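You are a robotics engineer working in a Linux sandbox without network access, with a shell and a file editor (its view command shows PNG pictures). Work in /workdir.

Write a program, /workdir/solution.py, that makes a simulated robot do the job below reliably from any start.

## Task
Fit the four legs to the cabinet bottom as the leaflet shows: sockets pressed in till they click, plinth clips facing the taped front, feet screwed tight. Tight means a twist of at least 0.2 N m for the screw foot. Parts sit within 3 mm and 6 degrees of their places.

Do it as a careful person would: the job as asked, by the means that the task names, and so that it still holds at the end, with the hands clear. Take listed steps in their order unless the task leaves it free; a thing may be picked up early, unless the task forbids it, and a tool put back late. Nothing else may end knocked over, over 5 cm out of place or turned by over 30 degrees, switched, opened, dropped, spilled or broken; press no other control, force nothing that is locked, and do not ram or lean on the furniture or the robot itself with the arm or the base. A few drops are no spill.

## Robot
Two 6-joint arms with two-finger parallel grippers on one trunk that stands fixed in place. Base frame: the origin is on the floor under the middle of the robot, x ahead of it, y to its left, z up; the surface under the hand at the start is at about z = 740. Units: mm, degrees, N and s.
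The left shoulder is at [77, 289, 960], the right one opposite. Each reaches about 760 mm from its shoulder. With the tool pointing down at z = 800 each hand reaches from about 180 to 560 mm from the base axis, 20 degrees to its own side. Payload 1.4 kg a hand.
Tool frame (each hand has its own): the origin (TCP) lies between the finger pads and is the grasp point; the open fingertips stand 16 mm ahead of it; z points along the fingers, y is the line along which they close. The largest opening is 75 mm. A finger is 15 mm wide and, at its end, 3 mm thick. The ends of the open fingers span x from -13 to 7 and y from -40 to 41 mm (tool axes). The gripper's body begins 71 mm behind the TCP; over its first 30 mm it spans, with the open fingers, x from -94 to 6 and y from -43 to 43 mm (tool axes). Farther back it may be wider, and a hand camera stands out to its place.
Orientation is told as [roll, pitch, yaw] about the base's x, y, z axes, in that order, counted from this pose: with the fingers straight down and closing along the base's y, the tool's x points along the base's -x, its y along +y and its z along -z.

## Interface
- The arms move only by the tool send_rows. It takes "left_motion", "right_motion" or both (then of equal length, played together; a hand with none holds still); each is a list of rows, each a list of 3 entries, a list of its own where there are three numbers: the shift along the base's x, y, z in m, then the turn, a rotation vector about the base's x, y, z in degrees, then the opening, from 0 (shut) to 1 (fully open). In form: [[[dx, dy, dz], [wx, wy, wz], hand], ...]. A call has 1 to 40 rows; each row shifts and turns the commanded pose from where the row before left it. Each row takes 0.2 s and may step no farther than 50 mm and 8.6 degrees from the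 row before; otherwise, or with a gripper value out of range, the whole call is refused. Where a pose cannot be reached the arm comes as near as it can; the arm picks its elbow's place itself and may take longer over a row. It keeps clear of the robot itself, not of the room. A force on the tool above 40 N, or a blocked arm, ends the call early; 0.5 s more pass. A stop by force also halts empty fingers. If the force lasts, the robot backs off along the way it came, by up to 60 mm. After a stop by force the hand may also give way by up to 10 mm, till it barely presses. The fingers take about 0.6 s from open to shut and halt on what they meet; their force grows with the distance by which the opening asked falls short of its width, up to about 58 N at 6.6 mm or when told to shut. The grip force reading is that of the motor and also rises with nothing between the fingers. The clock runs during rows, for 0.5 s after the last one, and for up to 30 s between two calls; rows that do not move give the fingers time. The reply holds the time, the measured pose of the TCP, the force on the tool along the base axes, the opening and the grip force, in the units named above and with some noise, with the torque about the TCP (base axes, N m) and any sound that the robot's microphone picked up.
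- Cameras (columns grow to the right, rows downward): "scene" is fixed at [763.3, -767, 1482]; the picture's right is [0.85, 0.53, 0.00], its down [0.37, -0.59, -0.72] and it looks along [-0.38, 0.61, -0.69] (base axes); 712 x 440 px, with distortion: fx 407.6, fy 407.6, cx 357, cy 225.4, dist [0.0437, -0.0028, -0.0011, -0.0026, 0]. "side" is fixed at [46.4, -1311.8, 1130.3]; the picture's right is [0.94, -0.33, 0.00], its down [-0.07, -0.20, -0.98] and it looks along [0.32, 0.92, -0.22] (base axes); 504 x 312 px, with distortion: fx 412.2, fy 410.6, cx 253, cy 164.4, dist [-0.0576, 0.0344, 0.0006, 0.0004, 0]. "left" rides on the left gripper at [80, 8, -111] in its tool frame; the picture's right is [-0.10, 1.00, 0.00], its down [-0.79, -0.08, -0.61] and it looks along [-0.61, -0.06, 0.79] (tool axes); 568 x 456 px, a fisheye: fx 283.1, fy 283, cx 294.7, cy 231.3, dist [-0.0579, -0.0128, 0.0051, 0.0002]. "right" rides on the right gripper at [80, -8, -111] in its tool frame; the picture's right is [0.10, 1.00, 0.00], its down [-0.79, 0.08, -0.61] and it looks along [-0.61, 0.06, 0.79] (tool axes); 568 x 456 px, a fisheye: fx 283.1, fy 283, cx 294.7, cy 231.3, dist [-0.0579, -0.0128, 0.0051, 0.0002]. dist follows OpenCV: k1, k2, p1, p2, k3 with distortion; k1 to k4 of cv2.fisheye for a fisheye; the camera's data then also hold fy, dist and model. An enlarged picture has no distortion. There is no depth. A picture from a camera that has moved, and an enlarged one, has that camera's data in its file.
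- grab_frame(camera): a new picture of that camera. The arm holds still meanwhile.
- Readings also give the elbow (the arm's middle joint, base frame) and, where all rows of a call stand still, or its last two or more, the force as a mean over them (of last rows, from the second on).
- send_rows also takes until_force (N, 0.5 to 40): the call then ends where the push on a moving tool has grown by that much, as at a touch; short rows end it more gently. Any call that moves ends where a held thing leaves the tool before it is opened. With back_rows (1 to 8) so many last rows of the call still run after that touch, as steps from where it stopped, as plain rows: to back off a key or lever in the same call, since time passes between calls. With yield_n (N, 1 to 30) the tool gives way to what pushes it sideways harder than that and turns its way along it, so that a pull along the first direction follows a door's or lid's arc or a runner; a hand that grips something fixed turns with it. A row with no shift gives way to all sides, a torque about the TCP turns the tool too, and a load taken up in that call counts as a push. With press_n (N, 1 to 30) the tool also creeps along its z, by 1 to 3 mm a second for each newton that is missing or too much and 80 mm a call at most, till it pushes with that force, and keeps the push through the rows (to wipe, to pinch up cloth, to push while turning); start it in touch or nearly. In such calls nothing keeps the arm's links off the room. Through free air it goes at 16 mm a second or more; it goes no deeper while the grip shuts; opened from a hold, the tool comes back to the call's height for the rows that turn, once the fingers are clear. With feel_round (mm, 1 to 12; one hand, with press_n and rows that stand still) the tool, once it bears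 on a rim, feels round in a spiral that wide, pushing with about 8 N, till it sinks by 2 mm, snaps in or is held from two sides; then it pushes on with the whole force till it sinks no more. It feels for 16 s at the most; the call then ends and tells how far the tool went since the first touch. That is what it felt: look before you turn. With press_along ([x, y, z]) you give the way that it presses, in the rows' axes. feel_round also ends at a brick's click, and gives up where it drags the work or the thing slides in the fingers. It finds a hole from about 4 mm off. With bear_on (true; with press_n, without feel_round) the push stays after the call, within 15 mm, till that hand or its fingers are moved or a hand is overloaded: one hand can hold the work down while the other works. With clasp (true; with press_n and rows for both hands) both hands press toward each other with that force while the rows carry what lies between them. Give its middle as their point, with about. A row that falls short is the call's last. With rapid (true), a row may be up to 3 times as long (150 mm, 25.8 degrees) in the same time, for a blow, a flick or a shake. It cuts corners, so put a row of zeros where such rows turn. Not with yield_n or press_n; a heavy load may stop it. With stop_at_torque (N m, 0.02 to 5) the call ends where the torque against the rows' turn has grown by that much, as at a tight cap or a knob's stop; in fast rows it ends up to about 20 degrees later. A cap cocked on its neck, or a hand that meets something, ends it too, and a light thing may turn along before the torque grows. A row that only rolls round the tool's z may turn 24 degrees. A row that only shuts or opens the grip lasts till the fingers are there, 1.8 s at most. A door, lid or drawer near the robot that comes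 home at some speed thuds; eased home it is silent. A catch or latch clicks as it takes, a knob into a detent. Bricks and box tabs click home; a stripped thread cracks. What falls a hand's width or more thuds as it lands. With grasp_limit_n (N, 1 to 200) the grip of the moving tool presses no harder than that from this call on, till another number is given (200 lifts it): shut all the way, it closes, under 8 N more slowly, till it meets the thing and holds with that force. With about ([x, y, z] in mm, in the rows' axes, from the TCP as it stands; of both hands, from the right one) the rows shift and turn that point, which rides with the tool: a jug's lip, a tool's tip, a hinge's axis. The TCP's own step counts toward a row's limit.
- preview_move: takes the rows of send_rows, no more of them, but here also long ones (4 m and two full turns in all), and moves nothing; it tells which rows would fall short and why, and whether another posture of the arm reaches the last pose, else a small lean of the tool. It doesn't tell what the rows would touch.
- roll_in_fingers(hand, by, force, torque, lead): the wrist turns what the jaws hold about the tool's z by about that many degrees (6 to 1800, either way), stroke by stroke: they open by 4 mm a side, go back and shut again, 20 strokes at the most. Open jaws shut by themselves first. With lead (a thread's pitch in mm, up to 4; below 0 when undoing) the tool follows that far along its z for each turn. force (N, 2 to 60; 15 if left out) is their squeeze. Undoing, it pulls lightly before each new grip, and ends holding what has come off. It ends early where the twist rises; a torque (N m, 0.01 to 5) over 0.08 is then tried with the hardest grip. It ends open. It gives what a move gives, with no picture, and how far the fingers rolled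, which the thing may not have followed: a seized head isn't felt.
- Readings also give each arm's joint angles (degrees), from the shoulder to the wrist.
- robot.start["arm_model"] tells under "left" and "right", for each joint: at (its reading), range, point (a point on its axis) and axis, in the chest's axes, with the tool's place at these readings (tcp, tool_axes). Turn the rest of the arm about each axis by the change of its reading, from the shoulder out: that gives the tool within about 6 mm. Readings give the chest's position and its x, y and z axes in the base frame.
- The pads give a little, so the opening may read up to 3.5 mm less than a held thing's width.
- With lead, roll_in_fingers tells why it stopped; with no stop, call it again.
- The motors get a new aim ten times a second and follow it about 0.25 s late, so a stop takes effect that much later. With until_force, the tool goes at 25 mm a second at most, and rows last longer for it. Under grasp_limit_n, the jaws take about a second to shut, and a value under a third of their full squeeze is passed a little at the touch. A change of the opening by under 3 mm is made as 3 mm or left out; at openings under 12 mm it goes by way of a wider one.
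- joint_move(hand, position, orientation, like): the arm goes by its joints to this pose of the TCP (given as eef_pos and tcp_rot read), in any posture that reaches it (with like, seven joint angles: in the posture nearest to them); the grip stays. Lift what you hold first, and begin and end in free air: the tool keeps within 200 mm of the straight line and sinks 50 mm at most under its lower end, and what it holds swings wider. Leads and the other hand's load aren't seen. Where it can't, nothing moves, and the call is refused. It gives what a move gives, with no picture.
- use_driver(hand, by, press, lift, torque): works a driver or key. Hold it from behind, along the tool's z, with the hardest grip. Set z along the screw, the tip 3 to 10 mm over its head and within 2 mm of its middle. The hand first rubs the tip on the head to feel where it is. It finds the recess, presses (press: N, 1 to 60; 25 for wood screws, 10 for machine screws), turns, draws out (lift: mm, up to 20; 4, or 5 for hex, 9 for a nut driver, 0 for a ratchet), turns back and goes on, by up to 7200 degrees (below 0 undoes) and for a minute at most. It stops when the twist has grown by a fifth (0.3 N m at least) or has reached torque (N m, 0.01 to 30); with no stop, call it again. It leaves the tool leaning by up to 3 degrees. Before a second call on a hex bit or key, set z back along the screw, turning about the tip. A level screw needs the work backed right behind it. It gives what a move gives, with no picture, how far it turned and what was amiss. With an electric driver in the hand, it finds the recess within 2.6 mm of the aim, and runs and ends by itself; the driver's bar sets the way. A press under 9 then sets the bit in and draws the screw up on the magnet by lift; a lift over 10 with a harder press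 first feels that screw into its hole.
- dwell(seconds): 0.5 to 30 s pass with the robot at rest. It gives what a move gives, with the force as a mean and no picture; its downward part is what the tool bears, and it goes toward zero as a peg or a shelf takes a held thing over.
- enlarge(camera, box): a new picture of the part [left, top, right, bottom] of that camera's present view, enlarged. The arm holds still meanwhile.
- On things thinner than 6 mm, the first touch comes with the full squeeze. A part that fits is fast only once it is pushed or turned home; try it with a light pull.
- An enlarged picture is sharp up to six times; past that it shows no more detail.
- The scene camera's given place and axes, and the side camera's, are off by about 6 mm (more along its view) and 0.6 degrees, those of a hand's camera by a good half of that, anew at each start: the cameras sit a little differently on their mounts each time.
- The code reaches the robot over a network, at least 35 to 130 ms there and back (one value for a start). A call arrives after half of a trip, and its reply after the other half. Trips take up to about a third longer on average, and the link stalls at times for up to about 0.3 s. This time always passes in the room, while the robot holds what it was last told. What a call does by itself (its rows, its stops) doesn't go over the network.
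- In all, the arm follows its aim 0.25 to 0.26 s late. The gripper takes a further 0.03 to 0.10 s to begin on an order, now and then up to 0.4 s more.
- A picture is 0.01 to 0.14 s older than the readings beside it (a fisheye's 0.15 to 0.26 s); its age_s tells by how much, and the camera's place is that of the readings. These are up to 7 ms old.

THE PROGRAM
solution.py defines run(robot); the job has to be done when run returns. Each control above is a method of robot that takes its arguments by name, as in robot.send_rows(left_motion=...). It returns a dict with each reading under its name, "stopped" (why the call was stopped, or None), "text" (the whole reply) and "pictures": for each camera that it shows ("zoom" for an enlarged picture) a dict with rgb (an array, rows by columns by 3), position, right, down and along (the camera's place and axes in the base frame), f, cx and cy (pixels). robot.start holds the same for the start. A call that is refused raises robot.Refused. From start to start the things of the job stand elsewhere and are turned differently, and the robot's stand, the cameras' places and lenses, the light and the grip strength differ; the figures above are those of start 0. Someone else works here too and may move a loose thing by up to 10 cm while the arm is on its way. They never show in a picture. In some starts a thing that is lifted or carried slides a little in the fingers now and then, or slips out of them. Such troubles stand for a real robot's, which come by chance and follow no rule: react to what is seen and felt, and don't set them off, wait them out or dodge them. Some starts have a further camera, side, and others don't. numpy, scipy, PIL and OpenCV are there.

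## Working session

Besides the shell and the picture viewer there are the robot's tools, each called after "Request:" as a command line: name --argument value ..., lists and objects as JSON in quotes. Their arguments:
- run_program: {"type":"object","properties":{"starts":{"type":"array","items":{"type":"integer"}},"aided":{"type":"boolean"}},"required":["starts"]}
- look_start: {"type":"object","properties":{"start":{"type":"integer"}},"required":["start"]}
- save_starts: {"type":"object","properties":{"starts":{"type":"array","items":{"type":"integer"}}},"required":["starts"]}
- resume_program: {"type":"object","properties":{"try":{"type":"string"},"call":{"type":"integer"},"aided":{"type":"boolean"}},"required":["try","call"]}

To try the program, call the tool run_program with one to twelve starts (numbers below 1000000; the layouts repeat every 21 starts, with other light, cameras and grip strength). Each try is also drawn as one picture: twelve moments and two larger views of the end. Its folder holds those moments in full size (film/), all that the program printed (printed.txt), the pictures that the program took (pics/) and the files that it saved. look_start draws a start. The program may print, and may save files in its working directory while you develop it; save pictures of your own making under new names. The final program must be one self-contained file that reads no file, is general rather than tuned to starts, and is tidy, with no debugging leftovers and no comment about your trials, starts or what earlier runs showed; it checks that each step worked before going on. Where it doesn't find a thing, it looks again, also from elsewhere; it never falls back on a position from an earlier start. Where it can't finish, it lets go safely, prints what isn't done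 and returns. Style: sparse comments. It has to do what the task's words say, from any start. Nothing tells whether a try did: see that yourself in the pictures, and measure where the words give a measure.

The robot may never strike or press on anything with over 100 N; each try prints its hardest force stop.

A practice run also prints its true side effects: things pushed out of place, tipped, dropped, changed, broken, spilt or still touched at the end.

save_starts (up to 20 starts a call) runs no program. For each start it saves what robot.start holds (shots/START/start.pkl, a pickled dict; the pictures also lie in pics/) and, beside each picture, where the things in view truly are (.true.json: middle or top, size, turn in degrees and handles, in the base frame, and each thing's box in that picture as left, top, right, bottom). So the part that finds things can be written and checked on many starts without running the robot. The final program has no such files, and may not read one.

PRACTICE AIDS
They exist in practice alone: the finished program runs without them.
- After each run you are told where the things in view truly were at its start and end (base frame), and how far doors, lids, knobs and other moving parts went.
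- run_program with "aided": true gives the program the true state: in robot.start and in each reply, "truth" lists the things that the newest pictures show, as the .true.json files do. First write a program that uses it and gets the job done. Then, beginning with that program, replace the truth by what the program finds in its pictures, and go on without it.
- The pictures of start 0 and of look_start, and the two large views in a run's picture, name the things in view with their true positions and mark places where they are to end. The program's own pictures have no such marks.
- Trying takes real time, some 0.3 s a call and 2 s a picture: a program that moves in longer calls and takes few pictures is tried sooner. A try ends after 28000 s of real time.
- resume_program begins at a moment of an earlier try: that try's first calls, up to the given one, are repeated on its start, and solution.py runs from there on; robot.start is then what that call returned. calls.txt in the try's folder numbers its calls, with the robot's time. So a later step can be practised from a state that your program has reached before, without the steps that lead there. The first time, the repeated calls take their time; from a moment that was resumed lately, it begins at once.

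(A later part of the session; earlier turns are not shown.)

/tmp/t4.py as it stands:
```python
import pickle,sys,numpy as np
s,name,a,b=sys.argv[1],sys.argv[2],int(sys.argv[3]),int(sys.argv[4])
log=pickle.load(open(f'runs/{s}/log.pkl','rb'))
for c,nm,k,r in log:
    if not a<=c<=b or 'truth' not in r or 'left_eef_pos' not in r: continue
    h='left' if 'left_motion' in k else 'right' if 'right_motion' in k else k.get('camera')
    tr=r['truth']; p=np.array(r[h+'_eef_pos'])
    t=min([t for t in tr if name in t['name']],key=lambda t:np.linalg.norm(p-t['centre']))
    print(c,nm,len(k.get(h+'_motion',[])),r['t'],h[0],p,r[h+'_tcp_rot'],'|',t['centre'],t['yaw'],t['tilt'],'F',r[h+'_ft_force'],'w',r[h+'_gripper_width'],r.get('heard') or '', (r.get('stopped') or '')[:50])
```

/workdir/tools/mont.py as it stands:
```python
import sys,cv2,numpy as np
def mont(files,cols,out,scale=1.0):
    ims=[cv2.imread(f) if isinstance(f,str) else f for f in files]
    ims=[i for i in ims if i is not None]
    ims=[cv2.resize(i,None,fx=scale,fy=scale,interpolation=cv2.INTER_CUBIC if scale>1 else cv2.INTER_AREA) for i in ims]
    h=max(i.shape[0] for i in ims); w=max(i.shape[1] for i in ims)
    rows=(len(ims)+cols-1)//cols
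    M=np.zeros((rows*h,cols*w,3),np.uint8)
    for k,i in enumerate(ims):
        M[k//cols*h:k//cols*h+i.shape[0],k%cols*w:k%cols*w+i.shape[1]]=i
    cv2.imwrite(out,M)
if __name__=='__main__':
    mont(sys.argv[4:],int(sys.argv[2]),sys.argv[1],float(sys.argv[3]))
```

```bash
cd /workdir && for d in runs/025_start*; do echo -n "${d:14} "; grep -B2 ' tight ' $d/dev.txt | grep -o 'T[0-9.]* w' | tr -d 'w\n'; echo -n ' | '; grep ' tight ' $d/dev.txt | awk '{printf "%s %s  ", $4, $5}'; echo; done; awk '/== foot/{f=1} f' runs/025_start45/dev.txt | grep -B32 -m1 ' tight '
```

```text
45 T0.72 T0.72 T0.63 T0.63 T0.80 T0.80 T0.63 T0.63  | True 0.1  True 0.2  True 0.0  True 0.1  
46 T1.07 T1.07 T0.67 T0.67 T0.69 T0.69 T0.62 T0.62  | True 0.0  True 0.2  True 0.1  True 0.2  
47 T0.87 T0.87 T0.65 T0.65 T0.63 T0.63 T0.67 T0.67  | True 0.0  True 0.2  True 0.0  True 0.0  
48 T0.80 T0.80 T0.75 T0.75 T0.87 T0.87 T0.76 T0.76  | True 0.0  True 0.1  True 0.2  True 0.2  
49 T0.66 T0.66 T0.72 T0.72 T0.82 T0.82 T0.68 T0.68  | True 0.2  True 0.2  True 0.2  True 0.3  
51 T0.65 T0.65 T0.77 T0.77 T0.60 T0.60 T0.71 T0.71  | True 0.1  True 0.2  True 0.0  True 0.0  
52 T0.65 T0.65 T0.65 T0.65 T0.63 T0.63 T0.72 T0.72  | True 0.1  True 0.2  True 0.2  True 0.2  
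55 T0.78 T0.78 T0.65 T0.65 T0.74 T0.74 T0.68 T0.68  | True -0.0  True 0.2  True -0.0  True 0.1  
56 T0.61 T0.61 T0.72 T0.72 T0.67 T0.67 T0.61 T0.61  | True 0.2  True 0.2  True 0.0  True 0.0  
57 T0.69 T0.69 T0.75 T0.75 T0.99 T0.99 T0.78 T0.78  | True 0.1  True 0.0  True 0.2  True 0.2  
59 T0.77 T0.77 T0.66 T0.66 T0.71 T0.71 T0.65 T0.65  | True 0.0  True 0.1  True 0.2  True 0.2  
60 T0.80 T0.80 T0.76 T0.76 T0.76 T0.76 T0.80 T0.80  | True 0.0  True 0.2  True 0.3  True 0.0  
 290  592  squeeze True F[0.5 0.5 1.3] T-0.03 w55.0
 291  597    turn 15 [  -2.4 -114.7] F[-2.  -2.9  2.4] T0.10 w55.0
 292  603    turn 21 [  2.1 114.6] F[ 1.  -0.1  0.7] T-0.02 w55.8
 292  603  squeeze True F[ 1.  -0.1  0.7] T-0.02 w55.8
 293  608    turn 15 [  -2.1 -114.7] F[-1.8 -2.8  3.1] T0.05 w55.8
 294  614    turn 22 [  0.5 114.8] F[1.4 0.4 0.7] T-0.02 w56.2
 294  614  squeeze True F[1.4 0.4 0.7] T-0.02 w56.2
 295  620    turn 15 [  -1.8 -114.7] F[3.3 2.4 2.7] T0.08 w56.2
 296  625    turn 21 [  0.3 114.7] F[1.4 0.3 1. ] T0.01 w56.6
 296  625  squeeze True F[1.4 0.3 1. ] T0.01 w56.6
 297  631    turn 15 [  -2.2 -114.7] F[-2.2 -2.6  3.2] T0.05 w56.6
 298  637    turn 21 [  1.  114.8] F[-1.8 -0.1 -0.4] T0.01 w55.8
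 298  637  squeeze True F[-1.8 -0.1 -0.4] T0.01 w55.8
 299  641    turn 14 [  -2.1 -102.6] F[-1.1 -1.3  2.1] T0.10 w55.8
 300  644    turn 5 [ -0.3 -12. ] F[-1.9 -2.   3.7] T0.06 w55.8
 301  649    turn 21 [  0.7 114.7] F[-0.7 -1.1  0.7] T0.00 w55.0
 301  649  squeeze True F[-0.7 -1.1  0.7] T0.00 w55.0
 302  658    ! stopped in row 23 (right hand): the torque grew by the amount asked; the commanded pose is 
 302  658    turn 39 [  0.2 -62.9] F[1.7 0.7 0.1] T-0.01 w55.0
 304  661    turn 1 [ 0.4 -3.2] F[-0.7 -0.9  4.5] T0.07 w55.0
 305  662    turn 1 [-0.1 -3. ] F[-0.4 -1.1  7.7] T0.10 w55.0
 306  666    turn 15 [  0.4 -42.6] F[-2.1 -1.8  2.9] T0.05 w55.0
 307  671    turn 21 [ -1.8 114.6] F[ 0.7 -0.3  0.1] T-0.01 w56.2
 307  671  squeeze True F[ 0.7 -0.3  0.1] T-0.01 w56.2
 308  678    ! stopped in row 16 (right hand): the torque grew by the amount asked; the commanded pose is 
 308  678    turn 39 [  0.5 -39.5] F[-2.5 -1.1 -0.4] T0.08 w56.2
 310  681    turn 1 [-0.3 -2.3] F[1.2 0.7 4.4] T0.33 w56.2
 311  682    turn 1 [ 0.1 -1.8] F[2.2 0.5 4.7] T0.39 w56.2
 312  683    turn 1 [-0.1 -2.4] F[2.2 1.  4.7] T0.45 w56.2
 313  684    turn 1 [ 0.  -1.8] F[4.7 1.2 7. ] T0.48 w56.2
 314  685    turn 1 [ 0.1 -1.3] F[4.  0.9 5.1] T0.72 w56.2
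 314  685  release None F[4.  0.9 5.1] T0.72 w56.2
 315  690  tight True 0.1
```

```bash
cd /workdir && grep -B12 -A2 -m1 'T1.07' runs/025_start46/dev.txt | cut -c1-150; echo; grep -B9 -A2 -m1 'T0.99' runs/025_start57/dev.txt | cut -c1-150; echo; grep -B9 -A2 -m1 'T0.87' runs/025_start48/dev.txt | cut -c1-150; echo; grep -B8 -A6 'blocked' runs/025_start*/dev.txt | cut -c14-190; echo; sed -n '/^ 44[0-9] /,/^ 47[0-9] /p' runs/025_start55/dev.txt | cut -c1-170
```

```text
 275  580    turn 16 [  -2.3 -120. ] F[-3.1 -2.6  1.4] T0.08 w56.2
 276  586    turn 22 [  0.2 119.9] F[ 0.5 -0.5  0.2] T0.01 w56.2
 276  586  squeeze True F[ 0.5 -0.5  0.2] T0.01 w56.2
 277  589    turn 7 [ -1.2 -49.6] F[4.1 2.6 1.7] T0.11 w56.2
 278  598    turn 24 [ -1.2 -70.2] F[-4.  -3.6  1.6] T0.08 w56.2
 279  603    turn 22 [  1.7 120.2] F[-2.3 -0.1  0.9] T-0.03 w56.2
 279  603  squeeze True F[-2.3 -0.1  0.9] T-0.03 w56.2
 280  611    ! stopped in row 23 (right hand): the torque grew by the amount asked; the commanded pose is 
 280  611    turn 41 [ -0.2 -62.9] F[ 0.3  0.3 -0.6] T-0.03 w56.2
 282  614    turn 1 [-0.1 -3.5] F[-1.8 -1.1  9.3] T0.07 w56.2
 283  615    turn 1 [-0.  -3.2] F[-3.9 -1.8  7.3] T0.09 w56.2
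 284  620    turn 17 [  1.3 -44.8] F[-0.8 -3.   4.8] T1.14 w55.1
 285  621    turn 1 [-0.3 -0. ] F[1.9 2.2 7.4] T1.07 w55.1
 285  621  release None F[1.9 2.2 7.4] T1.07 w55.1
 286  626  tight True 0.0

 455 1107    turn 31 [   1.1 -169.9] F[ 2.   1.1 -0.8] T0.00 w55.0
 455 1107  squeeze True F[ 2.   1.1 -0.8] T0.00 w55.0
 456 1111    turn 15 [  -2.1 -109.8] F[-1.7 -1.6  1.6] T0.03 w55.0
 457 1121    turn 28 [ -0.4 -80.4] F[6.6 2.8 2.9] T0.08 w55.0
 458 1129    turn 31 [  -0.3 -169.9] F[-1.4 -1.6  0.1] T0.00 w56.3
 458 1129  squeeze True F[-1.4 -1.6  0.1] T0.00 w56.3
 459 1140    ! stopped in row 32 (right hand): the torque grew by the amount asked; the commanded pose is 
 459 1140    turn 64 [ -1.2 -86.6] F[-0.9 -0.4  0.3] T0.37 w56.3
 460 1142    turn 1 [-1.4 -2.2] F[-5.2 -4.5  5.7] T0.63 w56.3
 461 1143    turn 1 [ 0.5 -1.7] F[-3.1 -1.4  4.1] T0.99 w56.3
 461 1143  release None F[-3.1 -1.4  4.1] T0.99 w56.3
 462 1147  tight True 0.2

 424 1039    turn 31 [   1.  -169.9] F[0.8 0.7 0.7] T-0.01 w56.5
 424 1039  squeeze True F[0.8 0.7 0.7] T-0.01 w56.5
 425 1043    turn 15 [  -1.5 -109.3] F[4.6 3.6 3.9] T0.08 w56.5
 426 1054    turn 28 [ -1.1 -80.5] F[0.3 0.  1.8] T0.04 w56.5
 427 1061    turn 31 [   0.5 -170.3] F[-0.2 -0.2  0.3] T0.00 w55.4
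 427 1061  squeeze True F[-0.2 -0.2  0.3] T0.00 w55.4
 428 1073    ! stopped in row 32 (right hand): the torque grew by the amount asked; the commanded pose is 
 428 1073    turn 64 [ -0.9 -85.1] F[ 0.1 -0.7  0.1] T0.28 w55.4
 429 1074    turn 1 [-0.9 -2.2] F[ 2.  -0.8  8.2] T0.55 w55.4
 430 1075    turn 1 [-0.3 -2.3] F[ 0.2 -0.2  3.8] T0.87 w55.4
 430 1075  release None F[ 0.2 -0.2  3.8] T0.87 w55.4
 431 1079  tight True 0.2

t49/dev.txt-  89  191  loose [-1.7  2.6  0.4 -0.2  0.1 -0.5] 0.83 TRUE d[-1.6  5.9 -0.5] y62.0 t23
t49/dev.txt-  89  191  choose (433.2 42.0 768.6 y61.6 l23.1) r(427 36 788 h-28 t45 r23 room73) w38 cpu 0.0
t49/dev.txt-  91  195  reach True [-2.1 -1.1  0.7 -0.   0.1  0.4]
t49/dev.txt-  92  196  squeeze True F[ 0.6 -0.6  0.6] T0.00 w37.2
t49/dev.txt-  93  197  dest (True, True, '(647.1 -92.9 758.0 y92.1 l0.0)', 'r(644 -93 781 h2 t45 r0 room32)') cpu 0.0
t49/dev.txt-  95  200  load False [ 0.1 -0.2  0.1  0.6  0.4 -0. ] 0.89 TRUE d[-0.5  8.2 -0. ] y93.0 t1
t49/dev.txt-  95  200  seat [-0.2 -0.  -0.3  0.   0.  -0.1] 0.96 [ 0.   0.2 -0.5 -0.1 -0.  -0.1]
t49/dev.txt- 103  217  sink True [-0.5  0.7 15.1  0.   0.6  0. ] -> [-0.5 -5.2  2.9 -2.2 -0.4 -0.7] calls 3 F[-1.2 -0.1 10.7] T-0.11 w37.2
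t49/dev.txt: 105  223    ! stopped in row 7 (right hand): the arm was blocked; the commanded pose is now the measured snap
t49/dev.txt- 105  223  press True (92.9 103.3 0.0 y179.3 l1.4) F[-3.9 -4.1  0.6] T0.04 w36.9
t49/dev.txt- 105  223  release (92.9 103.3 0.0 y179.3 l1.4) F[-3.9 -4.1  0.6] T0.04 w36.9
t49/dev.txt- 107  226  fitted True [-0.2 -1.2  1.9 -0.6 -1.1 -0.5] 0.95 TRUE d[ 0.3  7.  -1.4] y92.0 t1
t49/dev.txt- 107  226 == socket (-92, 104) real 680
t49/dev.txt- 107  226  choose (533.1 267.9 761.6 y94.6 l0.3) l(531 268 784 h5 t40 r0 room114) w38 cpu 0.1
t49/dev.txt- 110  235  loose [ 0.2 -0.5  0.6 -0.1 -0.2  0.1] 0.90 TRUE d[-4.3  6.6 -0.7] y-85.0 t0

 440 1088  loose [-0.5  1.2 -0.3 -0.3 -2.7 -1.4] 0.83 TRUE d[-22.6  -1.2  -1.9] y-121.0 t74
 440 1088  choose (648.3 -315.7 758.6 y29.9 l70.6) r(682 -309 770 h11 t39 r0 room43) w57 cpu 0.8
 443 1094  reach True [-0.2  0.7 -0.3  0.  -0.1  0.2]
 444 1096  squeeze True F[-2.9  0.2  0.2] T-0.02 w55.5
 445 1098  dest (False, np.True_, '(516.6 -64.6 776.0 y99.1 l73.8)', 'r(523 -31 782 h80 t36 r0 room62)') cpu 0.7
 447 1103  load True [ 12.5   1.1  20.5   3.4 -11.8   0.4] 0.73 TRUE d[-4.7  9.4 -1.2] y-72.0 t66
 447 1103 >>> foot at (92, -104): it lies differently in the fingers.
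 447 1103  dest (False, np.True_, '(516.6 -64.6 776.0 y96.0 l73.8)', 'r(523 -27 799 h81 t24 r-0 room23)') cpu 0.6
 449 1107  load False [-0.4  0.1  0.5  1.9  1.4 -0.1] 0.78 TRUE d[-5.5  7.8 -0.6] y-55.0 t78
 453 1112  release (111.2 -0.0 18.8 y-164.2 l73.8) F[2.6 1.  3.6] T-0.02 w54.8
 454 1115  choose (516.6 -64.6 776.0 y96.0 l73.8) l(523 -28 789 h80 t-39 r0 room15) w57 cpu 0.1
 457 1125  loose [ 0.3  0.2  1.3 -1.6  0.6  0.6] 0.84 TRUE d[-5.4  6.4 -0.8] y-57.0 t75
 457 1125  choose (516.9 -64.4 777.3 y96.8 l75.5) l(523 -27 789 h81 t-40 r0 room18) w57 cpu 0.1
 462 1133  reach False [ 5.6 -3.   9.2 -0.7 -2.  -0.2]
 462 1133  release None F[ 1.1 -0.6  2.8] T0.03 w74.7
 463 1136 >>> foot at (92, -104): the grasp missed.
 463 1136  choose (516.9 -64.4 777.3 y96.8 l75.5) l(522 -28 789 h77 t-30 r-15 room28) w57 cpu 0.1
 465 1139  loose [-0.9 -0.4  0.2 -0.  -0.  -0.2] 0.80 TRUE d[-4.6  6.8 -0.9] y-57.0 t75
 465 1139  choose (516.1 -64.8 777.4 y96.6 l75.5) l(522 -28 789 h77 t-30 r-15 room28) w57 cpu 0.1
 467 1144  reach True [-2.8 -0.7 -1.8  0.   0.4 -0.3]
 468 1145  squeeze True F[0.7 0.5 0.7] T-0.01 w56.6
 469 1147  dest (True, True, '(417.5 -27.9 840.0 y20.1 l0.0)', 'l(416 -28 876 h-11 t45 r0 room110)') cpu 0.0
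 471 1151  load False [ 0.2 -0.8  0.7  1.7 -1.4 -0.4] 0.83 TRUE d[-4.1 13.7  0.2] y-167.0 t2
```

```bash
cd /workdir && python3 /tmp/t4.py 025_start55 foot 454 468 | cut -c1-200; ls runs/025_start55/s04[4-6]*; python3 tools/mont.py /tmp/m.png 3 0.7 runs/025_start55/s0457* runs/025_start55/s0465* runs/025_start55/s0449*
```

```text
454 send_rows 11 1115.1 r [518.3 -22.3 851.7] [1.6, -23.4, 76.2] | [515.0, -37.0, 782.0] -57.0 75 F [1.3, -0.3, -0.6] w 74.7  
455 send_rows 22 1120.3 r [ 236.4 -441.4  981.7] [-3.6, -4.5, -39.0] | [515.0, -37.0, 782.0] -57.0 75 F [1.7, -0.5, 0.6] w 74.7  
456 send_rows 22 1125.3 l [515.8 -18.9 852.9] [2.8, 41.1, 81.8] | [515.0, -37.0, 782.0] -57.0 75 F [-4.0, 0.3, 0.8] w 74.7  
458 send_rows 3 1126.8 l [520.3 -18.4 858.5] [1.5, 43.2, 81.0] | [515.0, -37.0, 782.0] -57.0 75 F [0.6, -0.6, -0.3] w 74.7  
459 send_rows 3 1128.0 l [521.6 -16.9 863.7] [0.9, 43.3, 80.6] | [515.0, -37.0, 782.0] -57.0 75 F [-0.6, -1.1, -1.2] w 74.7  
460 send_rows 11 1130.7 l [523.6 -21.9 806.4] [-0.5, 43.2, 79.3] | [515.0, -37.0, 782.0] -57.0 75 F [-1.3, 0.6, 1.9] w 74.7  
461 send_rows 3 1131.9 l [524.5 -21.7 806.4] [-0.4, 43.3, 79.8] | [515.0, -37.0, 782.0] -57.0 75 F [-0.1, 0.3, 0.7] w 74.7  
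462 send_rows 3 1133.1 l [525.3 -21.4 806.3] [-1.0, 43.6, 79.0] | [515.0, -37.0, 782.0] -57.0 75 F [1.1, -0.6, 2.8] w 74.7  
463 send_rows 11 1135.8 l [514.4 -14.3 837.9] [4.1, 42.6, 82.4] | [515.0, -37.0, 782.0] -57.0 75 F [0.6, -0.5, -1.6] w 74.7  
464 send_rows 14 1139.4 l [517.6 -18.8 861.1] [-16.0, 32.3, 68.1] | [515.0, -37.0, 782.0] -57.0 75 F [0.1, 0.5, 1.2] w 74.7  
466 send_rows 3 1140.8 l [519.  -19.4 862.8] [-16.4, 32.2, 68.0] | [515.0, -37.0, 782.0] -57.0 75 F [-1.3, 0.8, 0.0] w 74.7  
467 send_rows 11 1143.6 l [514.4 -21.5 795.5] [-15.9, 32.5, 67.5] | [515.0, -37.0, 782.0] -57.0 75 F [-2.2, 0.1, 0.5] w 74.7  
468 send_rows 2 1145.3 l [515.7 -23.  795.8] [-16.0, 32.8, 67.2] | [513.0, -37.0, 782.0] -62.0 75 F [0.7, 0.5, 0.7] w 56.6  
runs/025_start55/s0440_loose.jpg
runs/025_start55/s0447_load.jpg
runs/025_start55/s0449_load.jpg
runs/025_start55/s0457_loose.jpg
runs/025_start55/s0465_loose.jpg
```

View /tmp/m.png

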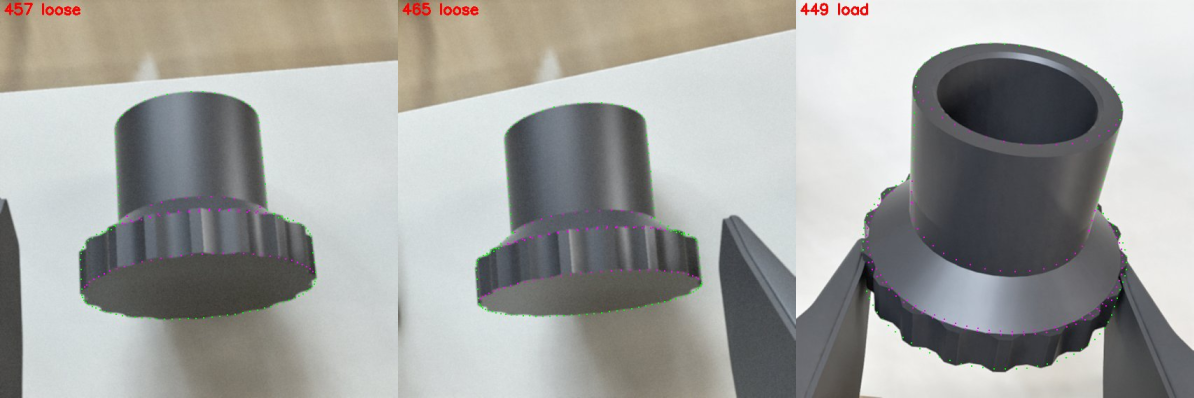

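```bash
cd /workdir && ls && ls src && wc -l src/[a-g]_*.py && cat mk.sh && cat src/a_base.py
```

```text
__pycache__
mk.sh
pics
runs
shots
solution.py
src
start0
tools
v
a_base.py
b_shapes.py
c_vision.py
d_arm.py
devlog.py
e1.py
e10.py
e11.py
e12.py
e2.py
e3.py
e4.py
e5.py
e6.py
e7.py
e8.py
e9.py
e_find.py
f_plan.py
g_job.py
kin0.py
trace.py
   114 src/a_base.py
   198 src/b_shapes.py
   252 src/c_vision.py
   486 src/d_arm.py
   218 src/e_find.py
   370 src/f_plan.py
   697 src/g_job.py
  2335 total
#!/bin/bash
# mk.sh: clean build; mk.sh 'traced(robot, ...)': traced build
cd /workdir; cat src/[a-z]_*.py > solution.py
if [ -n "$1" ]; then cat src/trace.py >> solution.py; printf 'def run(robot):\n    %s\n' "$1" >> solution.py; fi; python3 -m py_compile solution.py
"""Fits four legs to a cabinet bottom: sockets, tubes, plinth clips, then feet.

Both arms are first calibrated by looking at the panel. Parts are found by fitting their
shapes to the hand cameras' pictures; a small planner chooses grasps, and set-downs where a
part has to change hands or be turned. Units: mm and radians; DEG marks degrees.
"""
import itertools
import re

import cv2
import numpy as np
from scipy.spatial import ConvexHull
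from scipy.spatial.transform import Rotation

DEG = np.pi / 180
EX, EY, EZ = np.eye(3)
HANDS = ('left', 'right')
TABLE_Z = 740.0
BOARD_Z = TABLE_Z + 9
PANEL_Z = TABLE_Z + 18
LEGS = [(-92, -104), (92, -104), (-92, 104), (92, 104)]
TOOL_DOWN = np.diag([-1.0, 1.0, -1.0])


class Trouble(Exception):
    """A step did not work out as planned."""


class Lost(Trouble):
    """A part is no longer where it was last known to be."""

    def __init__(self, message, pose):
        super().__init__(message)
        self.pose = pose


# ---------------------------------------------------------------- poses

def norm(v):
    return float(np.linalg.norm(v))


def dot(a, b):
    return (a * b).sum(-1)


def unit(v):
    v = np.asarray(v, float)
    return v / (np.linalg.norm(v, axis=-1, keepdims=True) + 1e-12)


def wrap(angle, period=2 * np.pi):
    return (angle + period / 2) % period - period / 2


def rot(vector):
    return cv2.Rodrigues(np.array(vector, float))[0]


def rotvec(R):
    return Rotation.from_matrix(R).as_rotvec()


def frame(p=(0, 0, 0), R=None):
    M = np.eye(4)
    M[:3, 3] = p
    if R is not None:
        M[:3, :3] = R
    return M


def turn(axis, angle):
    return frame(R=rot(axis * angle))


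def level(x, y, z, yaw=0.0):
    return frame((x, y, z), rot(EZ * yaw))


def inv(M):
    return frame(-M[:3, :3].T @ M[:3, 3], M[:3, :3].T)


def apply(M, points):
    return np.asarray(points, float) @ M[:3, :3].T + M[:3, 3]


def nudge(M, step):
    """M shifted and turned about its own origin, in the outer frame's axes."""
    return frame(M[:3, 3] + step[:3], rot(step[3:]) @ M[:3, :3])


def offset(A, B):
    """The step that nudges A onto B."""
    return np.r_[B[:3, 3] - A[:3, 3], rotvec(B[:3, :3] @ A[:3, :3].T)]


def raised(M, dz):
    return frame(M[:3, 3] + EZ * dz, M[:3, :3])


def yaw_of(M):
    return float(np.arctan2(M[1, 0] - M[0, 1], M[0, 0] + M[1, 1]))


def lean_of(M):
    return float(np.arccos(np.clip(M[2, 2], -1, 1)))


def tool_pose(p, heading, tilt):
    """Fingers down, then leaned by tilt toward the heading, with the camera behind them."""
    return frame(p, rot(EZ * heading) @ rot(-EY * tilt) @ TOOL_DOWN)
```

```bash
cd /workdir && cat src/d_arm.py
```

```text
# ---------------------------------------------------------------- the arms

FULL_OPENING = 75.0
FINGERS = {side: finger_shape([side]) for side in (-1, 1)}
PALM = palm_shape()
PANEL = panel_shape()
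JOINTS = [0, 1, 3, 4, 5, 6]
FINGER_POINTS = np.array([(x, y, z + 1.1) for z, edge, *faces in FINGER_SECTIONS[1:] for y in faces
                          for x in np.linspace(edge, 6, int((6 - edge) / 24) + 2)])
BODY_POINTS = np.array([*itertools.product(np.linspace(-98, 9, 5), np.linspace(-47, 47, 5), (-60,)),
                        *itertools.product((-98, -45, 9), (-47, 0, 47), (-90,)),
                        *itertools.product((15, 40, 62), (-16, 16), (-108,)),
                        *((x, y, z) for x, z in ((70, -120), (90, -102), (106, -124), (85, -139)) for y in (-23, 0, 23)),
                        *(circle(34, -170, 6) - 44 * EX)])


def hand_points(opening):
    """Points on the outside of the hand, in tool axes."""
    finger = FINGER_POINTS + EY * opening / 2
    return np.vstack([finger, finger * (1, -1, 1), BODY_POINTS])


class Chain:
    """Kinematics of one arm as its motors tell them."""

    def __init__(self, model, chest):
        self.rest = np.array(model['at'])[JOINTS] * DEG
        self.limits = np.array(model['range'])[JOINTS] * DEG
        self.points = np.array(model['point'])[JOINTS] + chest
        self.axes = unit(np.array(model['axis'])[JOINTS])
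        self.screws = np.zeros((6, 4, 4))
        self.screws[:, :3] = [np.cross(a, np.c_[np.eye(3), -p], axis=0) for p, a in zip(self.points, self.axes)]
        u, _, vt = np.linalg.svd(np.array(model['tool_axes']).T)
        self.tool = frame(np.array(model['tcp']) + chest, u @ vt)
        P, A = self.points, self.axes
        wrist = P[5] + A[5] * ((P[4] - P[5]) @ A[5])
        self.wrist = apply(inv(self.tool), wrist)
        self.base = P[0]
        self.shoulder = (norm((P[1] - P[0])[:2]), P[1][2])
        self.links = (norm(P[2] - P[1]), norm(P[3] - P[2]), norm(wrist - P[3]))
        self.signs, self.zero = np.ones(6), np.zeros(6)
        at_rest = self.solve(self.tool)[0]
        self.signs = np.sign(np.diag(self.solve(np.array([self.forward(self.rest + 0.01 * e) for e in np.eye(6)]))[0] - at_rest))
        self.zero = self.rest - self.signs * at_rest

    def forward(self, q, joints=False):
        """The tool's pose for a stack of joint angles, and if asked for, each joint's point and axis."""
        angles = (q - self.rest)[..., None, None]
        links = np.eye(4) + np.sin(angles) * self.screws + (1 - np.cos(angles)) * (self.screws @ self.screws)
        links = list(itertools.accumulate(np.moveaxis(links, -3, 0), np.matmul))
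        M = links[-1] @ self.tool
        if not joints:
            return M
        links = np.stack(links, -3)[..., :3, :]
        return M, dot(links[..., :3], self.points[:, None]) + links[..., 3], dot(links[..., :3], self.axes[:, None])

    def solve(self, M, bend=0.0):
        """Joint angles for a stack of poses, with the elbow bent at least so far, and the reach in mm left unused."""
        x, z = M[..., :3, 0], M[..., :3, 2]
        wrist = M[..., :3, :3] @ self.wrist + M[..., :3, 3]
        d = wrist - self.base
        swing = np.arctan2(d[..., 1], d[..., 0])
        out = np.stack([np.cos(swing), np.sin(swing), 0 * swing], -1)
        across = np.cross(EZ, out)
        pitch = np.arctan2(dot(z, out), z[..., 2]) % (2 * np.pi)
        upper, fore, drop = self.links
        r = dot(d, out) - self.shoulder[0] - drop * np.sin(pitch)
        h = wrist[..., 2] - self.shoulder[1] - drop * np.cos(pitch)
        span = np.hypot(r, h)
        elbow = np.arccos(np.clip((span ** 2 - upper ** 2 - fore ** 2) / (2 * upper * fore), -1, np.cos(bend)))
        lift = np.arctan2(r, h) - np.arctan2(fore * np.sin(elbow), upper + fore * np.cos(elbow))
        hinge = unit(np.cross(across, z))
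        roll = np.arctan2(dot(np.cross(hinge, x), z), dot(hinge, x))
        angles = np.stack([swing, lift, elbow, pitch - lift - elbow, np.arcsin(np.clip(dot(z, across), -1, 1)), roll], -1)
        return self.zero + self.signs * angles, upper + fore - span


class Arm:
    """One arm with its camera. Poses are true ones, through a calibration against the panel."""

    SPREADS = np.r_[30, 30, 8, np.array([1.0, 1.0, 5.0]) * DEG,            # base
                    0.8, 0.8, 0.8, np.full(3, 0.5 * DEG),                  # camera
                    np.array([0.1, 1.5, 1.5, 4, 3, 5]) * DEG,              # joint zeros
                    np.array([0.08, 0.08, 0.5, 0.5]) * DEG,                # sag per N m
                    np.array([0.04, 0.05, 0.05]) * DEG, 1.5, 1.5, 1.5]     # play, link lengths
    PLAY = np.array([0.14, 0.05, 0.05]) * DEG
    STIFFNESS = np.array([80.0, 80, 80, 10, 10, 10])
    FRICTION = np.array([0.13, 0.2, 0.2, 0.24, 0.28, 0.2]) * DEG
    LOADED_FRICTION = np.array([0, 0.4, 0, 0, 0, 0]) * DEG                 # more, with the upper arm level
    LOOSE_JOINTS = [0, 4, 5]
    MARGINS = np.array([3, 3, 3, 2.5, 12, 4]) * DEG
    MOST_WRIST_TORQUE = 2.4
    MOST_STRETCH = 22.0
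    OUTLINE = np.float32(hand_points(56).T)

    def __init__(self, link, name):
        self.link, self.name = link, name
        self.side = 1 if name == 'left' else -1
        self.chain = Chain(link.reply['arm_model'][name], np.array(link.reply['chest position']))
        self.camera = inv(self.reading()) @ camera_pose(link.reply['pictures'][name])
        self.forget()
        self.q = self.aim = self.command = self.chain.solve(self.reading())[0]
        self.heading, self.play = np.zeros(6), np.zeros(3)
        self.rows, self.trail = [], []
        self.opening, self.caution = FULL_OPENING, 0
        self.load = self.grasp = None

    def forget(self):
        self.errors, self.sights, self.gain = np.zeros(len(self.SPREADS)), [], np.ones(3)
        self.stretch = self.MOST_STRETCH

    def reading(self):
        reply = self.link.reply
        R = Rotation.from_euler('xyz', reply[self.name + '_tcp_rot'], degrees=True).as_matrix()
        return frame(reply[self.name + '_eef_pos'], R @ TOOL_DOWN)

    def width(self):
        return self.link.reply[self.name + '_gripper_width']

    def twist(self):
        """The torque with which the work resists a clockwise turn."""
        return self.link.reply[self.name + '_ft_torque'][2]

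    def track(self, q):
        self.play = self.play_after(q)
        self.q = q

    def play_after(self, q):
        return np.clip(self.play + (q - self.q)[self.LOOSE_JOINTS] / self.PLAY, -1, 1)

    def true_camera(self, reading, play, errors=None):
        e = self.errors if errors is None else errors
        q = self.chain.solve(reading)[0]
        M, P, A = self.chain.forward(q, True)
        weights = np.array([14, 10, 8, 9]) / 1000
        centres = np.array([(P[1] + P[2]) / 2, (P[2] + P[3]) / 2, (P[3] + P[4]) / 2, apply(M, (-30, 0, -110))])
        moments = [A[j] @ np.cross(weights[j - 1:] @ (centres[j - 1:] - P[j]), -EZ) for j in range(1, 5)]
        q = q + e[12:18]
        q[1:5] += e[18:22] * (moments - np.array([10, 5, 0, 0]))
        q[self.LOOSE_JOINTS] += (e[22:25] - self.PLAY) * play
        stretch = frame(e[25:28] @ unit(P[2:5] - P[1:4]))
        C = stretch @ self.chain.forward(q) @ inv(M) @ reading @ self.camera @ frame(e[6:9], rot(e[9:12]))
        return self.base_error(e) @ C

    @staticmethod
    def base_error(e):
        middle = np.array([450, 0, PANEL_Z])
        return frame(middle + e[:3], rot(e[3:6])) @ frame(-middle)

    def pose(self):
        return self.true_camera(self.reading(), self.play) @ inv(self.camera)

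    def reading_for(self, M, play=None):
        """What the motors have to read for the tool to be truly at M."""
        reading = self.chain.forward(self.joints_for(M)[0])
        for _ in range(3):
            now = self.play_after(self.chain.solve(reading)[0]) if play is None else play
            reading = nudge(reading, offset(self.true_camera(reading, now) @ inv(self.camera), M))
        return reading

    def joints_for(self, M):
        """Joint readings for a stack of true poses, and how far in mm each is from the arm's limits."""
        e = self.errors
        flange = inv(self.base_error(e)) @ M @ self.camera @ inv(self.camera @ frame(e[6:9], rot(e[9:12])))
        q, spare = self.chain.solve(flange, 15 * DEG)
        q = q - e[12:18]
        return q, np.minimum(self.room(q, spare), self.room(*self.chain.solve(frame(EX * self.stretch) @ flange)))

    def room(self, q, spare):
        angles = np.minimum(q - self.chain.limits[:, 0], self.chain.limits[:, 1] - q) - self.MARGINS
        return np.minimum(spare - 6, 2 * angles.min(-1) / DEG)

    def body_gap(self, q, push=0):
        """How far the hand is commanded clear of the robot's beam and shoulders, with a downward push of so many N."""
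        if push:
            M, P, A = self.chain.forward(q, True)
            q = q - push / 1000 * np.cross(A, M[..., None, :3, 3] - P)[..., 2] / self.STIFFNESS
        M = np.float32(self.chain.forward(q))
        x, y, z = np.moveaxis(M[..., :3, :3] @ self.OUTLINE + M[..., :3, 3:], -2, 0)
        return np.minimum(np.maximum(x - 179, z - 877), np.hypot(x - 60, abs(y) - 300) - 83).min(-1) - self.caution

    def find_stretch(self):
        """The joints' errors cost as much reach as they shift the tool in a middling posture."""
        q = self.chain.solve(tool_pose(self.chain.base * (1, 1, 0) + (350, 0, 900), 0, 0))[0]
        self.stretch = offset(self.chain.forward(q + self.errors[12:18]), self.chain.forward(q))[0]

    def pose_at(self, q):
        e = self.errors
        return (self.base_error(e) @ self.chain.forward(q + e[12:18]) @ self.camera @ frame(e[6:9], rot(e[9:12]))
                @ inv(self.camera))

    def within_reach(self, M):
        """M, drawn toward the shoulder if the arm can't get there."""
        inward = unit((self.chain.base - M[:3, 3]) * (1, 1, 0))
        q, room = self.joints_for(np.array([frame(inward * d) @ M for d in range(0, 61, 2)]))
        return M if room[0] > -2 else self.pose_at(q[np.argmax(room > -2)])

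    def held(self):
        """The load's pose in tool axes."""
        return self.camera @ self.load.pose

    def carrying(self, pose):
        """The tool's pose that brings the load to this one."""
        return pose @ inv(self.held())

    def misfit(self):
        return np.median([norm(offset(self.true_camera(reading, play), C)[:3]) for reading, play, C, _ in self.sights])

    def calibrate(self, view, information):
        """Takes in where the camera truly was for this view."""
        spread = np.linalg.inv(information) + np.linalg.inv(slack(0.25, 0.25, 0.05, 0.05))
        self.sights.append((view.reading, view.play, view.pose, np.linalg.cholesky(np.linalg.inv(spread)).T))

        def misses(x):
            return np.concatenate([L @ offset(self.true_camera(reading, play, x * self.SPREADS), C)
                                   for reading, play, C, L in self.sights])

        x = self.errors / self.SPREADS
        for _ in range(2):
            r = misses(x)
            J = np.array([misses(x + 1e-3 * e) - r for e in np.eye(len(x))]).T * 1e3
            weight = np.ones(len(r))
            for _ in range(4):
                step = -np.linalg.solve(J.T @ (weight[:, None] * J) + np.eye(len(x)), J.T @ (weight * r) + x)
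                weight = np.repeat(1 / (1 + ((r + J @ step).reshape(-1, 6) ** 2).mean(1) / 9), 6)
            x = x + step
        self.errors = x * self.SPREADS

    def find_fingers(self, views):
        """Corrects the camera's place on the hand from how the open fingers show."""
        hand = Body(finger_shape((-1, 1), FULL_OPENING), inv(self.camera))
        for view in views:
            view.riders = [hand, Body(PALM, hand.pose)]
        fit(views, [hand], {hand: slack(6, 8, 0.05, 0.05)}, reach=8)
        self.camera = inv(hand.pose)
        for view in views:
            view.riders = self.riders()

    def riders(self):
        back = inv(self.camera)
        bodies = [Body(FINGERS[side], back @ frame((0, side * self.width() / 2, 0))) for side in (-1, 1)]
        return bodies + [Body(PALM, back)] + ([self.load] if self.load else [])

    def look(self, points=None, margin=10):
        """A new view: the whole picture, or the part with these points enlarged."""
        pose = self.true_camera(self.reading(), self.play)
        if points is None:
            picture = self.link.call('grab_frame', camera=self.name)['pictures'][self.name]
        else:
            whole = self.link.whole[self.name]
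            uv = whole.pixels(apply(inv(pose), points))
            half = min(max(np.ptp(uv, axis=0).max() / 2 + margin, 48), 150)
            middle = np.clip((uv.min(0) + uv.max(0)) / 2, half, whole.size - half - 1)
            corners = np.rint(np.r_[middle - half, middle + half]).astype(int)
            picture = self.link.call('enlarge', camera=self.name, box=corners.tolist())['pictures']['zoom']
        view = View(picture, pose, self.gain, self.riders())
        view.reading, view.play = self.reading(), self.play
        return view

    def queue(self, commands, wait=0):
        """Adds rows that command these joint angles, then rows that stand still. Nothing moves before send."""
        steps = []
        for q in commands:
            q = np.clip(q, *self.chain.limits.T)
            step = offset(self.chain.forward(self.command), self.chain.forward(q))
            count = int(max(norm(step[:3]) / 48, norm(step[3:]) / (8.4 * DEG))) + 1
            steps += [step / count] * count
            self.command = q
            self.trail.append(q)
        self.rows += [[(step[:3] / 1000).tolist(), (step[3:] / DEG).tolist(), self.opening / FULL_OPENING]
                      for step in steps + [np.zeros(6)] * wait]
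        return self

    def send(self, wait=1, free=True, **options):
        """Plays the queued rows and tells whether they were stopped; free means that they end touching nothing."""
        rows, trail, stopped, short = self.queue([], wait).rows, self.trail, None, None
        self.rows, self.trail = [], []
        while rows and not (stopped or short):
            reply = self.link.call('send_rows', **{self.name + '_motion': rows[:40]}, **options)
            reports = ' '.join(str(value) for key, value in reply.items() if 'out of reach' in key)
            stopped, short = reply['stopped'], re.search(r'row (\d+): (.*); short by ([\d.]+) mm', reports)
            rows = rows[int(short[1]) - 1 if short else 40:]
        if short:
            self.take_back(rows, float(short[3]))
            self.caution += 4 * ('body' in short[2] and self.caution < 16)
        self.aim = self.chain.solve(self.reading())[0]
        if len(trail) > 2:
            self.track(self.aim - (trail[-1] - trail[-3]))
        self.track(self.aim)
        if stopped:
            self.heading = np.zeros(6)
        if stopped or free:
            self.command = self.q + self.lag()
        if self.load and self.width() < self.grasp.width - 12:
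            pose, self.load = self.pose() @ self.held(), None
            raise Lost('it slipped out of the fingers', pose)
        if free and (stopped or short):
            raise Trouble(stopped or short[2])
        return bool(stopped or short)

    def take_back(self, rows, short):
        """Takes rows that were not played out of the command; the first of them fell short by so many mm."""
        steps = np.array([np.r_[np.multiply(shift, 1000), np.multiply(turned, DEG)] for shift, turned, _ in rows])
        steps[0] *= min(1, short / (norm(steps[0, :3]) + 1e-6))
        M = self.chain.forward(self.command)
        for step in steps[::-1]:
            M = nudge(M, -step)
        self.command = self.chain.solve(M)[0]

    def lag(self):
        """How far friction keeps each joint behind its command."""
        return self.heading * (self.FRICTION + self.LOADED_FRICTION * abs(np.sin(self.aim[1])))

    def follow(self, path, force=None, point=None, twist=0.0):
        """Queues these joint readings, leading each joint by its friction and by what a force and a twist take."""
        for q in path:
            self.heading, self.aim = np.clip(self.heading + (q - self.aim) / (0.08 * DEG), -1, 1), q
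            self.queue([q + self.lag() + (0 if force is None else self.lead(q, force, point, twist))])
        return self

    def sweep(self, path):
        """Queues a smooth move through a list of joint readings."""
        path = np.array([self.aim, *path])
        dense = np.vstack([np.linspace(a, b, 3, endpoint=False) for a, b in zip(path, path[1:])] + [path[-1:]])
        poses = [self.chain.forward(q) for q in dense]
        gaps = [offset(a, b) for a, b in zip(poses, poses[1:])]
        length = np.r_[0, np.cumsum([max(norm(g[:3]) / 42, norm(g[3:]) / (7.6 * DEG), 1e-6) for g in gaps])]
        count = int(length[-1] + 2.6)
        speed = np.minimum(1, np.minimum(np.arange(count) + 1, count - np.arange(count)) / 2.5)
        marks = np.cumsum(speed) / speed.sum() * length[-1]
        return self.follow(np.array([np.interp(marks, length, column) for column in dense.T]).T)

    def glide(self, M, speed=12.0):
        """Queues a straight move of the tool to M, at about speed mm a row."""
        here = self.pose_at(self.aim)
        for goal in [M] if self.joints_for(M)[1] > -2 else [nudge(here, offset(here, M) / 2), M]:
            start = self.chain.forward(self.aim)
            step = offset(start, self.reading_for(self.within_reach(goal)))
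            count = int(max(norm(step[:3]) / speed, norm(step[3:]) / (5 * DEG))) + 1
            self.follow(self.chain.solve(np.array([nudge(start, step * (i + 1) / count) for i in range(count)]))[0])
        return self

    def jacobian(self, q, point):
        """How a point of the tool moves, and the tool turns, with each joint."""
        M, P, A = self.chain.forward(q, True)
        return np.c_[np.cross(A, apply(M, point) - P), A].T

    def settle(self, M, point=(0, 0, 0), within=0.8, tries=4):
        """Corrects until this point of the tool is where M has it."""
        for _ in range(tries):
            now = self.pose()
            miss, twist = apply(M, point) - apply(now, point), offset(now, M)[3:]
            straight = norm(twist) < 0.8 * DEG
            if norm(miss[:2]) < within and abs(miss[2]) < 1.5 and straight:
                return
            J = self.jacobian(self.q, point)
            step = np.r_[np.linalg.solve(J[:3, :3], miss), 0, 0, 0] if straight else np.linalg.solve(J, np.r_[miss, twist])
            step[abs(step) * np.linalg.norm(J[:3] + 100 * J[3:], axis=0) < 0.25] = 0
            self.follow([self.q + step * min(1, 3 * DEG / (abs(step).max() + 1e-9))]).send(2)

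    def lead(self, q, force, point, twist=0.0):
        """How far the joints must be led for this point of the tool to push with a force (N) and a twist (N m).

        Where that would be too much for the wrist, the push is slanted toward the fingers' line.
        """
        J = self.jacobian(q, point)
        lever, force = J[:3, 3] / 1000, np.array(force, float)
        excess = lever @ force - np.clip(lever @ force, -self.MOST_WRIST_TORQUE, self.MOST_WRIST_TORQUE)
        force[:2] -= excess * lever[:2] / (lever[:2] @ lever[:2] + 1e-9)
        return J.T @ np.r_[force / 1000, 0, 0, twist] / self.STIFFNESS

    def bear(self, force, point=(0, 0, 0), twist=0.0, rows=3):
        """Queues a push from where the tool stands."""
        goal = self.aim + self.lag() + self.lead(self.aim, force, point, twist)
        return self.queue(np.linspace(self.command, goal, rows + 1)[1:])

    def relax(self):
        self.heading = np.zeros(6)
        return self.bear((0, 0, 0), rows=1 + int(abs(self.command - self.aim).max() / (3 * DEG)))

    def grip(self, width):
        self.opening = width
        return self.queue([], 2)


class Link:
    """The robot, with its newest readings and the sounds heard."""

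    def __init__(self, robot):
        self.robot, self.reply, self.heard = robot, robot.start, ''
        self.whole = {name: View(robot.start['pictures'][name], np.eye(4)) for name in HANDS}

    def call(self, name, **arguments):
        try:
            reply = getattr(self.robot, name)(**arguments)
        except self.robot.Refused as refusal:
            raise Trouble(f'{name} was refused: {refusal}') from refusal
        if 'left_eef_pos' in reply:
            self.reply = reply
        self.heard += str(reply.get('heard') or '')
        return reply


# ---------------------------------------------------------------- the panel

def white_gain(rgb):
    white = np.median(rgb.reshape(-1, 3), 0) + 1e-3
    return white[1] / white


def plan_view(view, colour, points, bodies=()):
    """How well the colour fits at each of a grid of points; nan where it can't be seen."""
    uv, seen = view.project(points)
    values = view.likeness(view.colours(uv), colour)
    seen &= view.colours(uv).max(-1) > 6
    seen[seen] = ~view.hidden(points[seen], bodies, grow=2)
    return np.where(seen, values, np.nan)


def find_panel(view, near=(450, 0), within=220):
    """The panel's rough pose: a white rectangle with yellow tape along one short side."""
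    cell = 5.0
    xs, ys = np.arange(100, 900, cell), np.arange(-450, 450, cell)
    grid = np.stack([*np.meshgrid(xs, ys), np.full((len(ys), len(xs)), PANEL_Z)], -1)
    yellow = np.nan_to_num(plan_view(view, 'yellow', grid)).astype(np.float32)
    white = np.nan_to_num(plan_view(view, 'white', grid) + yellow - 0.5).astype(np.float32)
    patch = np.stack(np.meshgrid(*[np.arange(-48, 49) * cell] * 2), -1)
    best, allowed = (0, None), np.hypot(xs - near[0], ys[:, None] - near[1]) < within
    for yaw, size in itertools.product(np.arange(0, 360, 4) * DEG, (0.92, 1.0, 1.08)):
        x, y = np.moveaxis(patch @ rot(EZ * yaw)[:2, :2] / size, -1, 0)
        out = np.maximum(abs(x) - 132, abs(y) - 150)
        outline = (out < 0) * (0.3 + 0.7 * (out > -25)) - 1.0 * ((out > 3) & (out < 25))
        tape = 3.0 * ((abs(x) < 55) & (abs(y + 132) < 18))
        score = allowed * (cv2.filter2D(white, -1, np.float32(outline)) + cv2.filter2D(yellow, -1, np.float32(tape)))
        row, column = np.unravel_index(score.argmax(), score.shape)
        if score[row, column] > best[0]:
            best = (score[row, column], level(xs[column], ys[row], PANEL_Z, yaw))
    if best[1] is None:
        raise Trouble('the panel does not show')
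    return best[1]


def sight_panel(view, panel, others=(), rough=False):
    """Corrects the view's pose from the panel's edges; returns the share found and the information."""
    start, best = view.pose, (0, view.pose, None)
    for reach in ((40, 20, 60) if rough else (0, 15, 40)):
        view.pose = start
        if reach:
            fit([view], [panel], {view: slack(12, 12, 4, 4)}, others, reach, 2.5)
        information = fit([view], [panel], {view: slack(15, 15, 5, 5)}, others, 6)
        share = rate([view], panel, others)[0]
        if share > best[0]:
            best = (share, view.pose, information[view])
        if best[0] > 0.8:
            break
    view.pose = best[1]
    return best[0], best[2]


def panel_poses(arm, panel, count, clear):
    """Postures, as unlike each other as may be, from which the camera sees most of the panel."""
    rng = np.random.default_rng(0)
    middle = panel.pose[:3, 3]
    marks = apply(panel.pose, PANEL.points[::6])
    probe, options = arm.link.whole[arm.name], []
    probe.riders = arm.riders()
    for _ in range(1500):
        p = middle + rng.uniform((-220, -160, 130), (80, 160, 210)) + EY * arm.side * 70
        M = tool_pose(p, rng.uniform(-130, 130) * DEG, rng.uniform(-25, 55) * DEG) @ turn(EX, rng.uniform(-12, 12) * DEG)
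        q, room = arm.joints_for(M)
        probe.pose = M @ arm.camera
        if room < 8 or probe.pose[2, 3] < PANEL_Z + 150 or p[0] < 300 or arm.side * p[1] < -40 or not clear(M):
            continue
        uv, seen = probe.project(marks)
        if (seen & (uv[:, 1] > 15) & ~probe.hidden(marks, ())).mean() > 0.7:
            options.append(q)
    chosen = [arm.q]
    while options and len(chosen) <= count:
        gaps = np.linalg.norm((np.array(options)[:, None] - chosen) * (0.7, 1, 1, 1, 1, 0.6), axis=2).min(1)
        chosen.append(options.pop(int(gaps.argmax())))
    tour = [chosen.pop(0)]
    while chosen:
        tour.append(chosen.pop(int(np.argmin([abs(q - tour[-1]).max() for q in chosen]))))
    return tour[1:]
```

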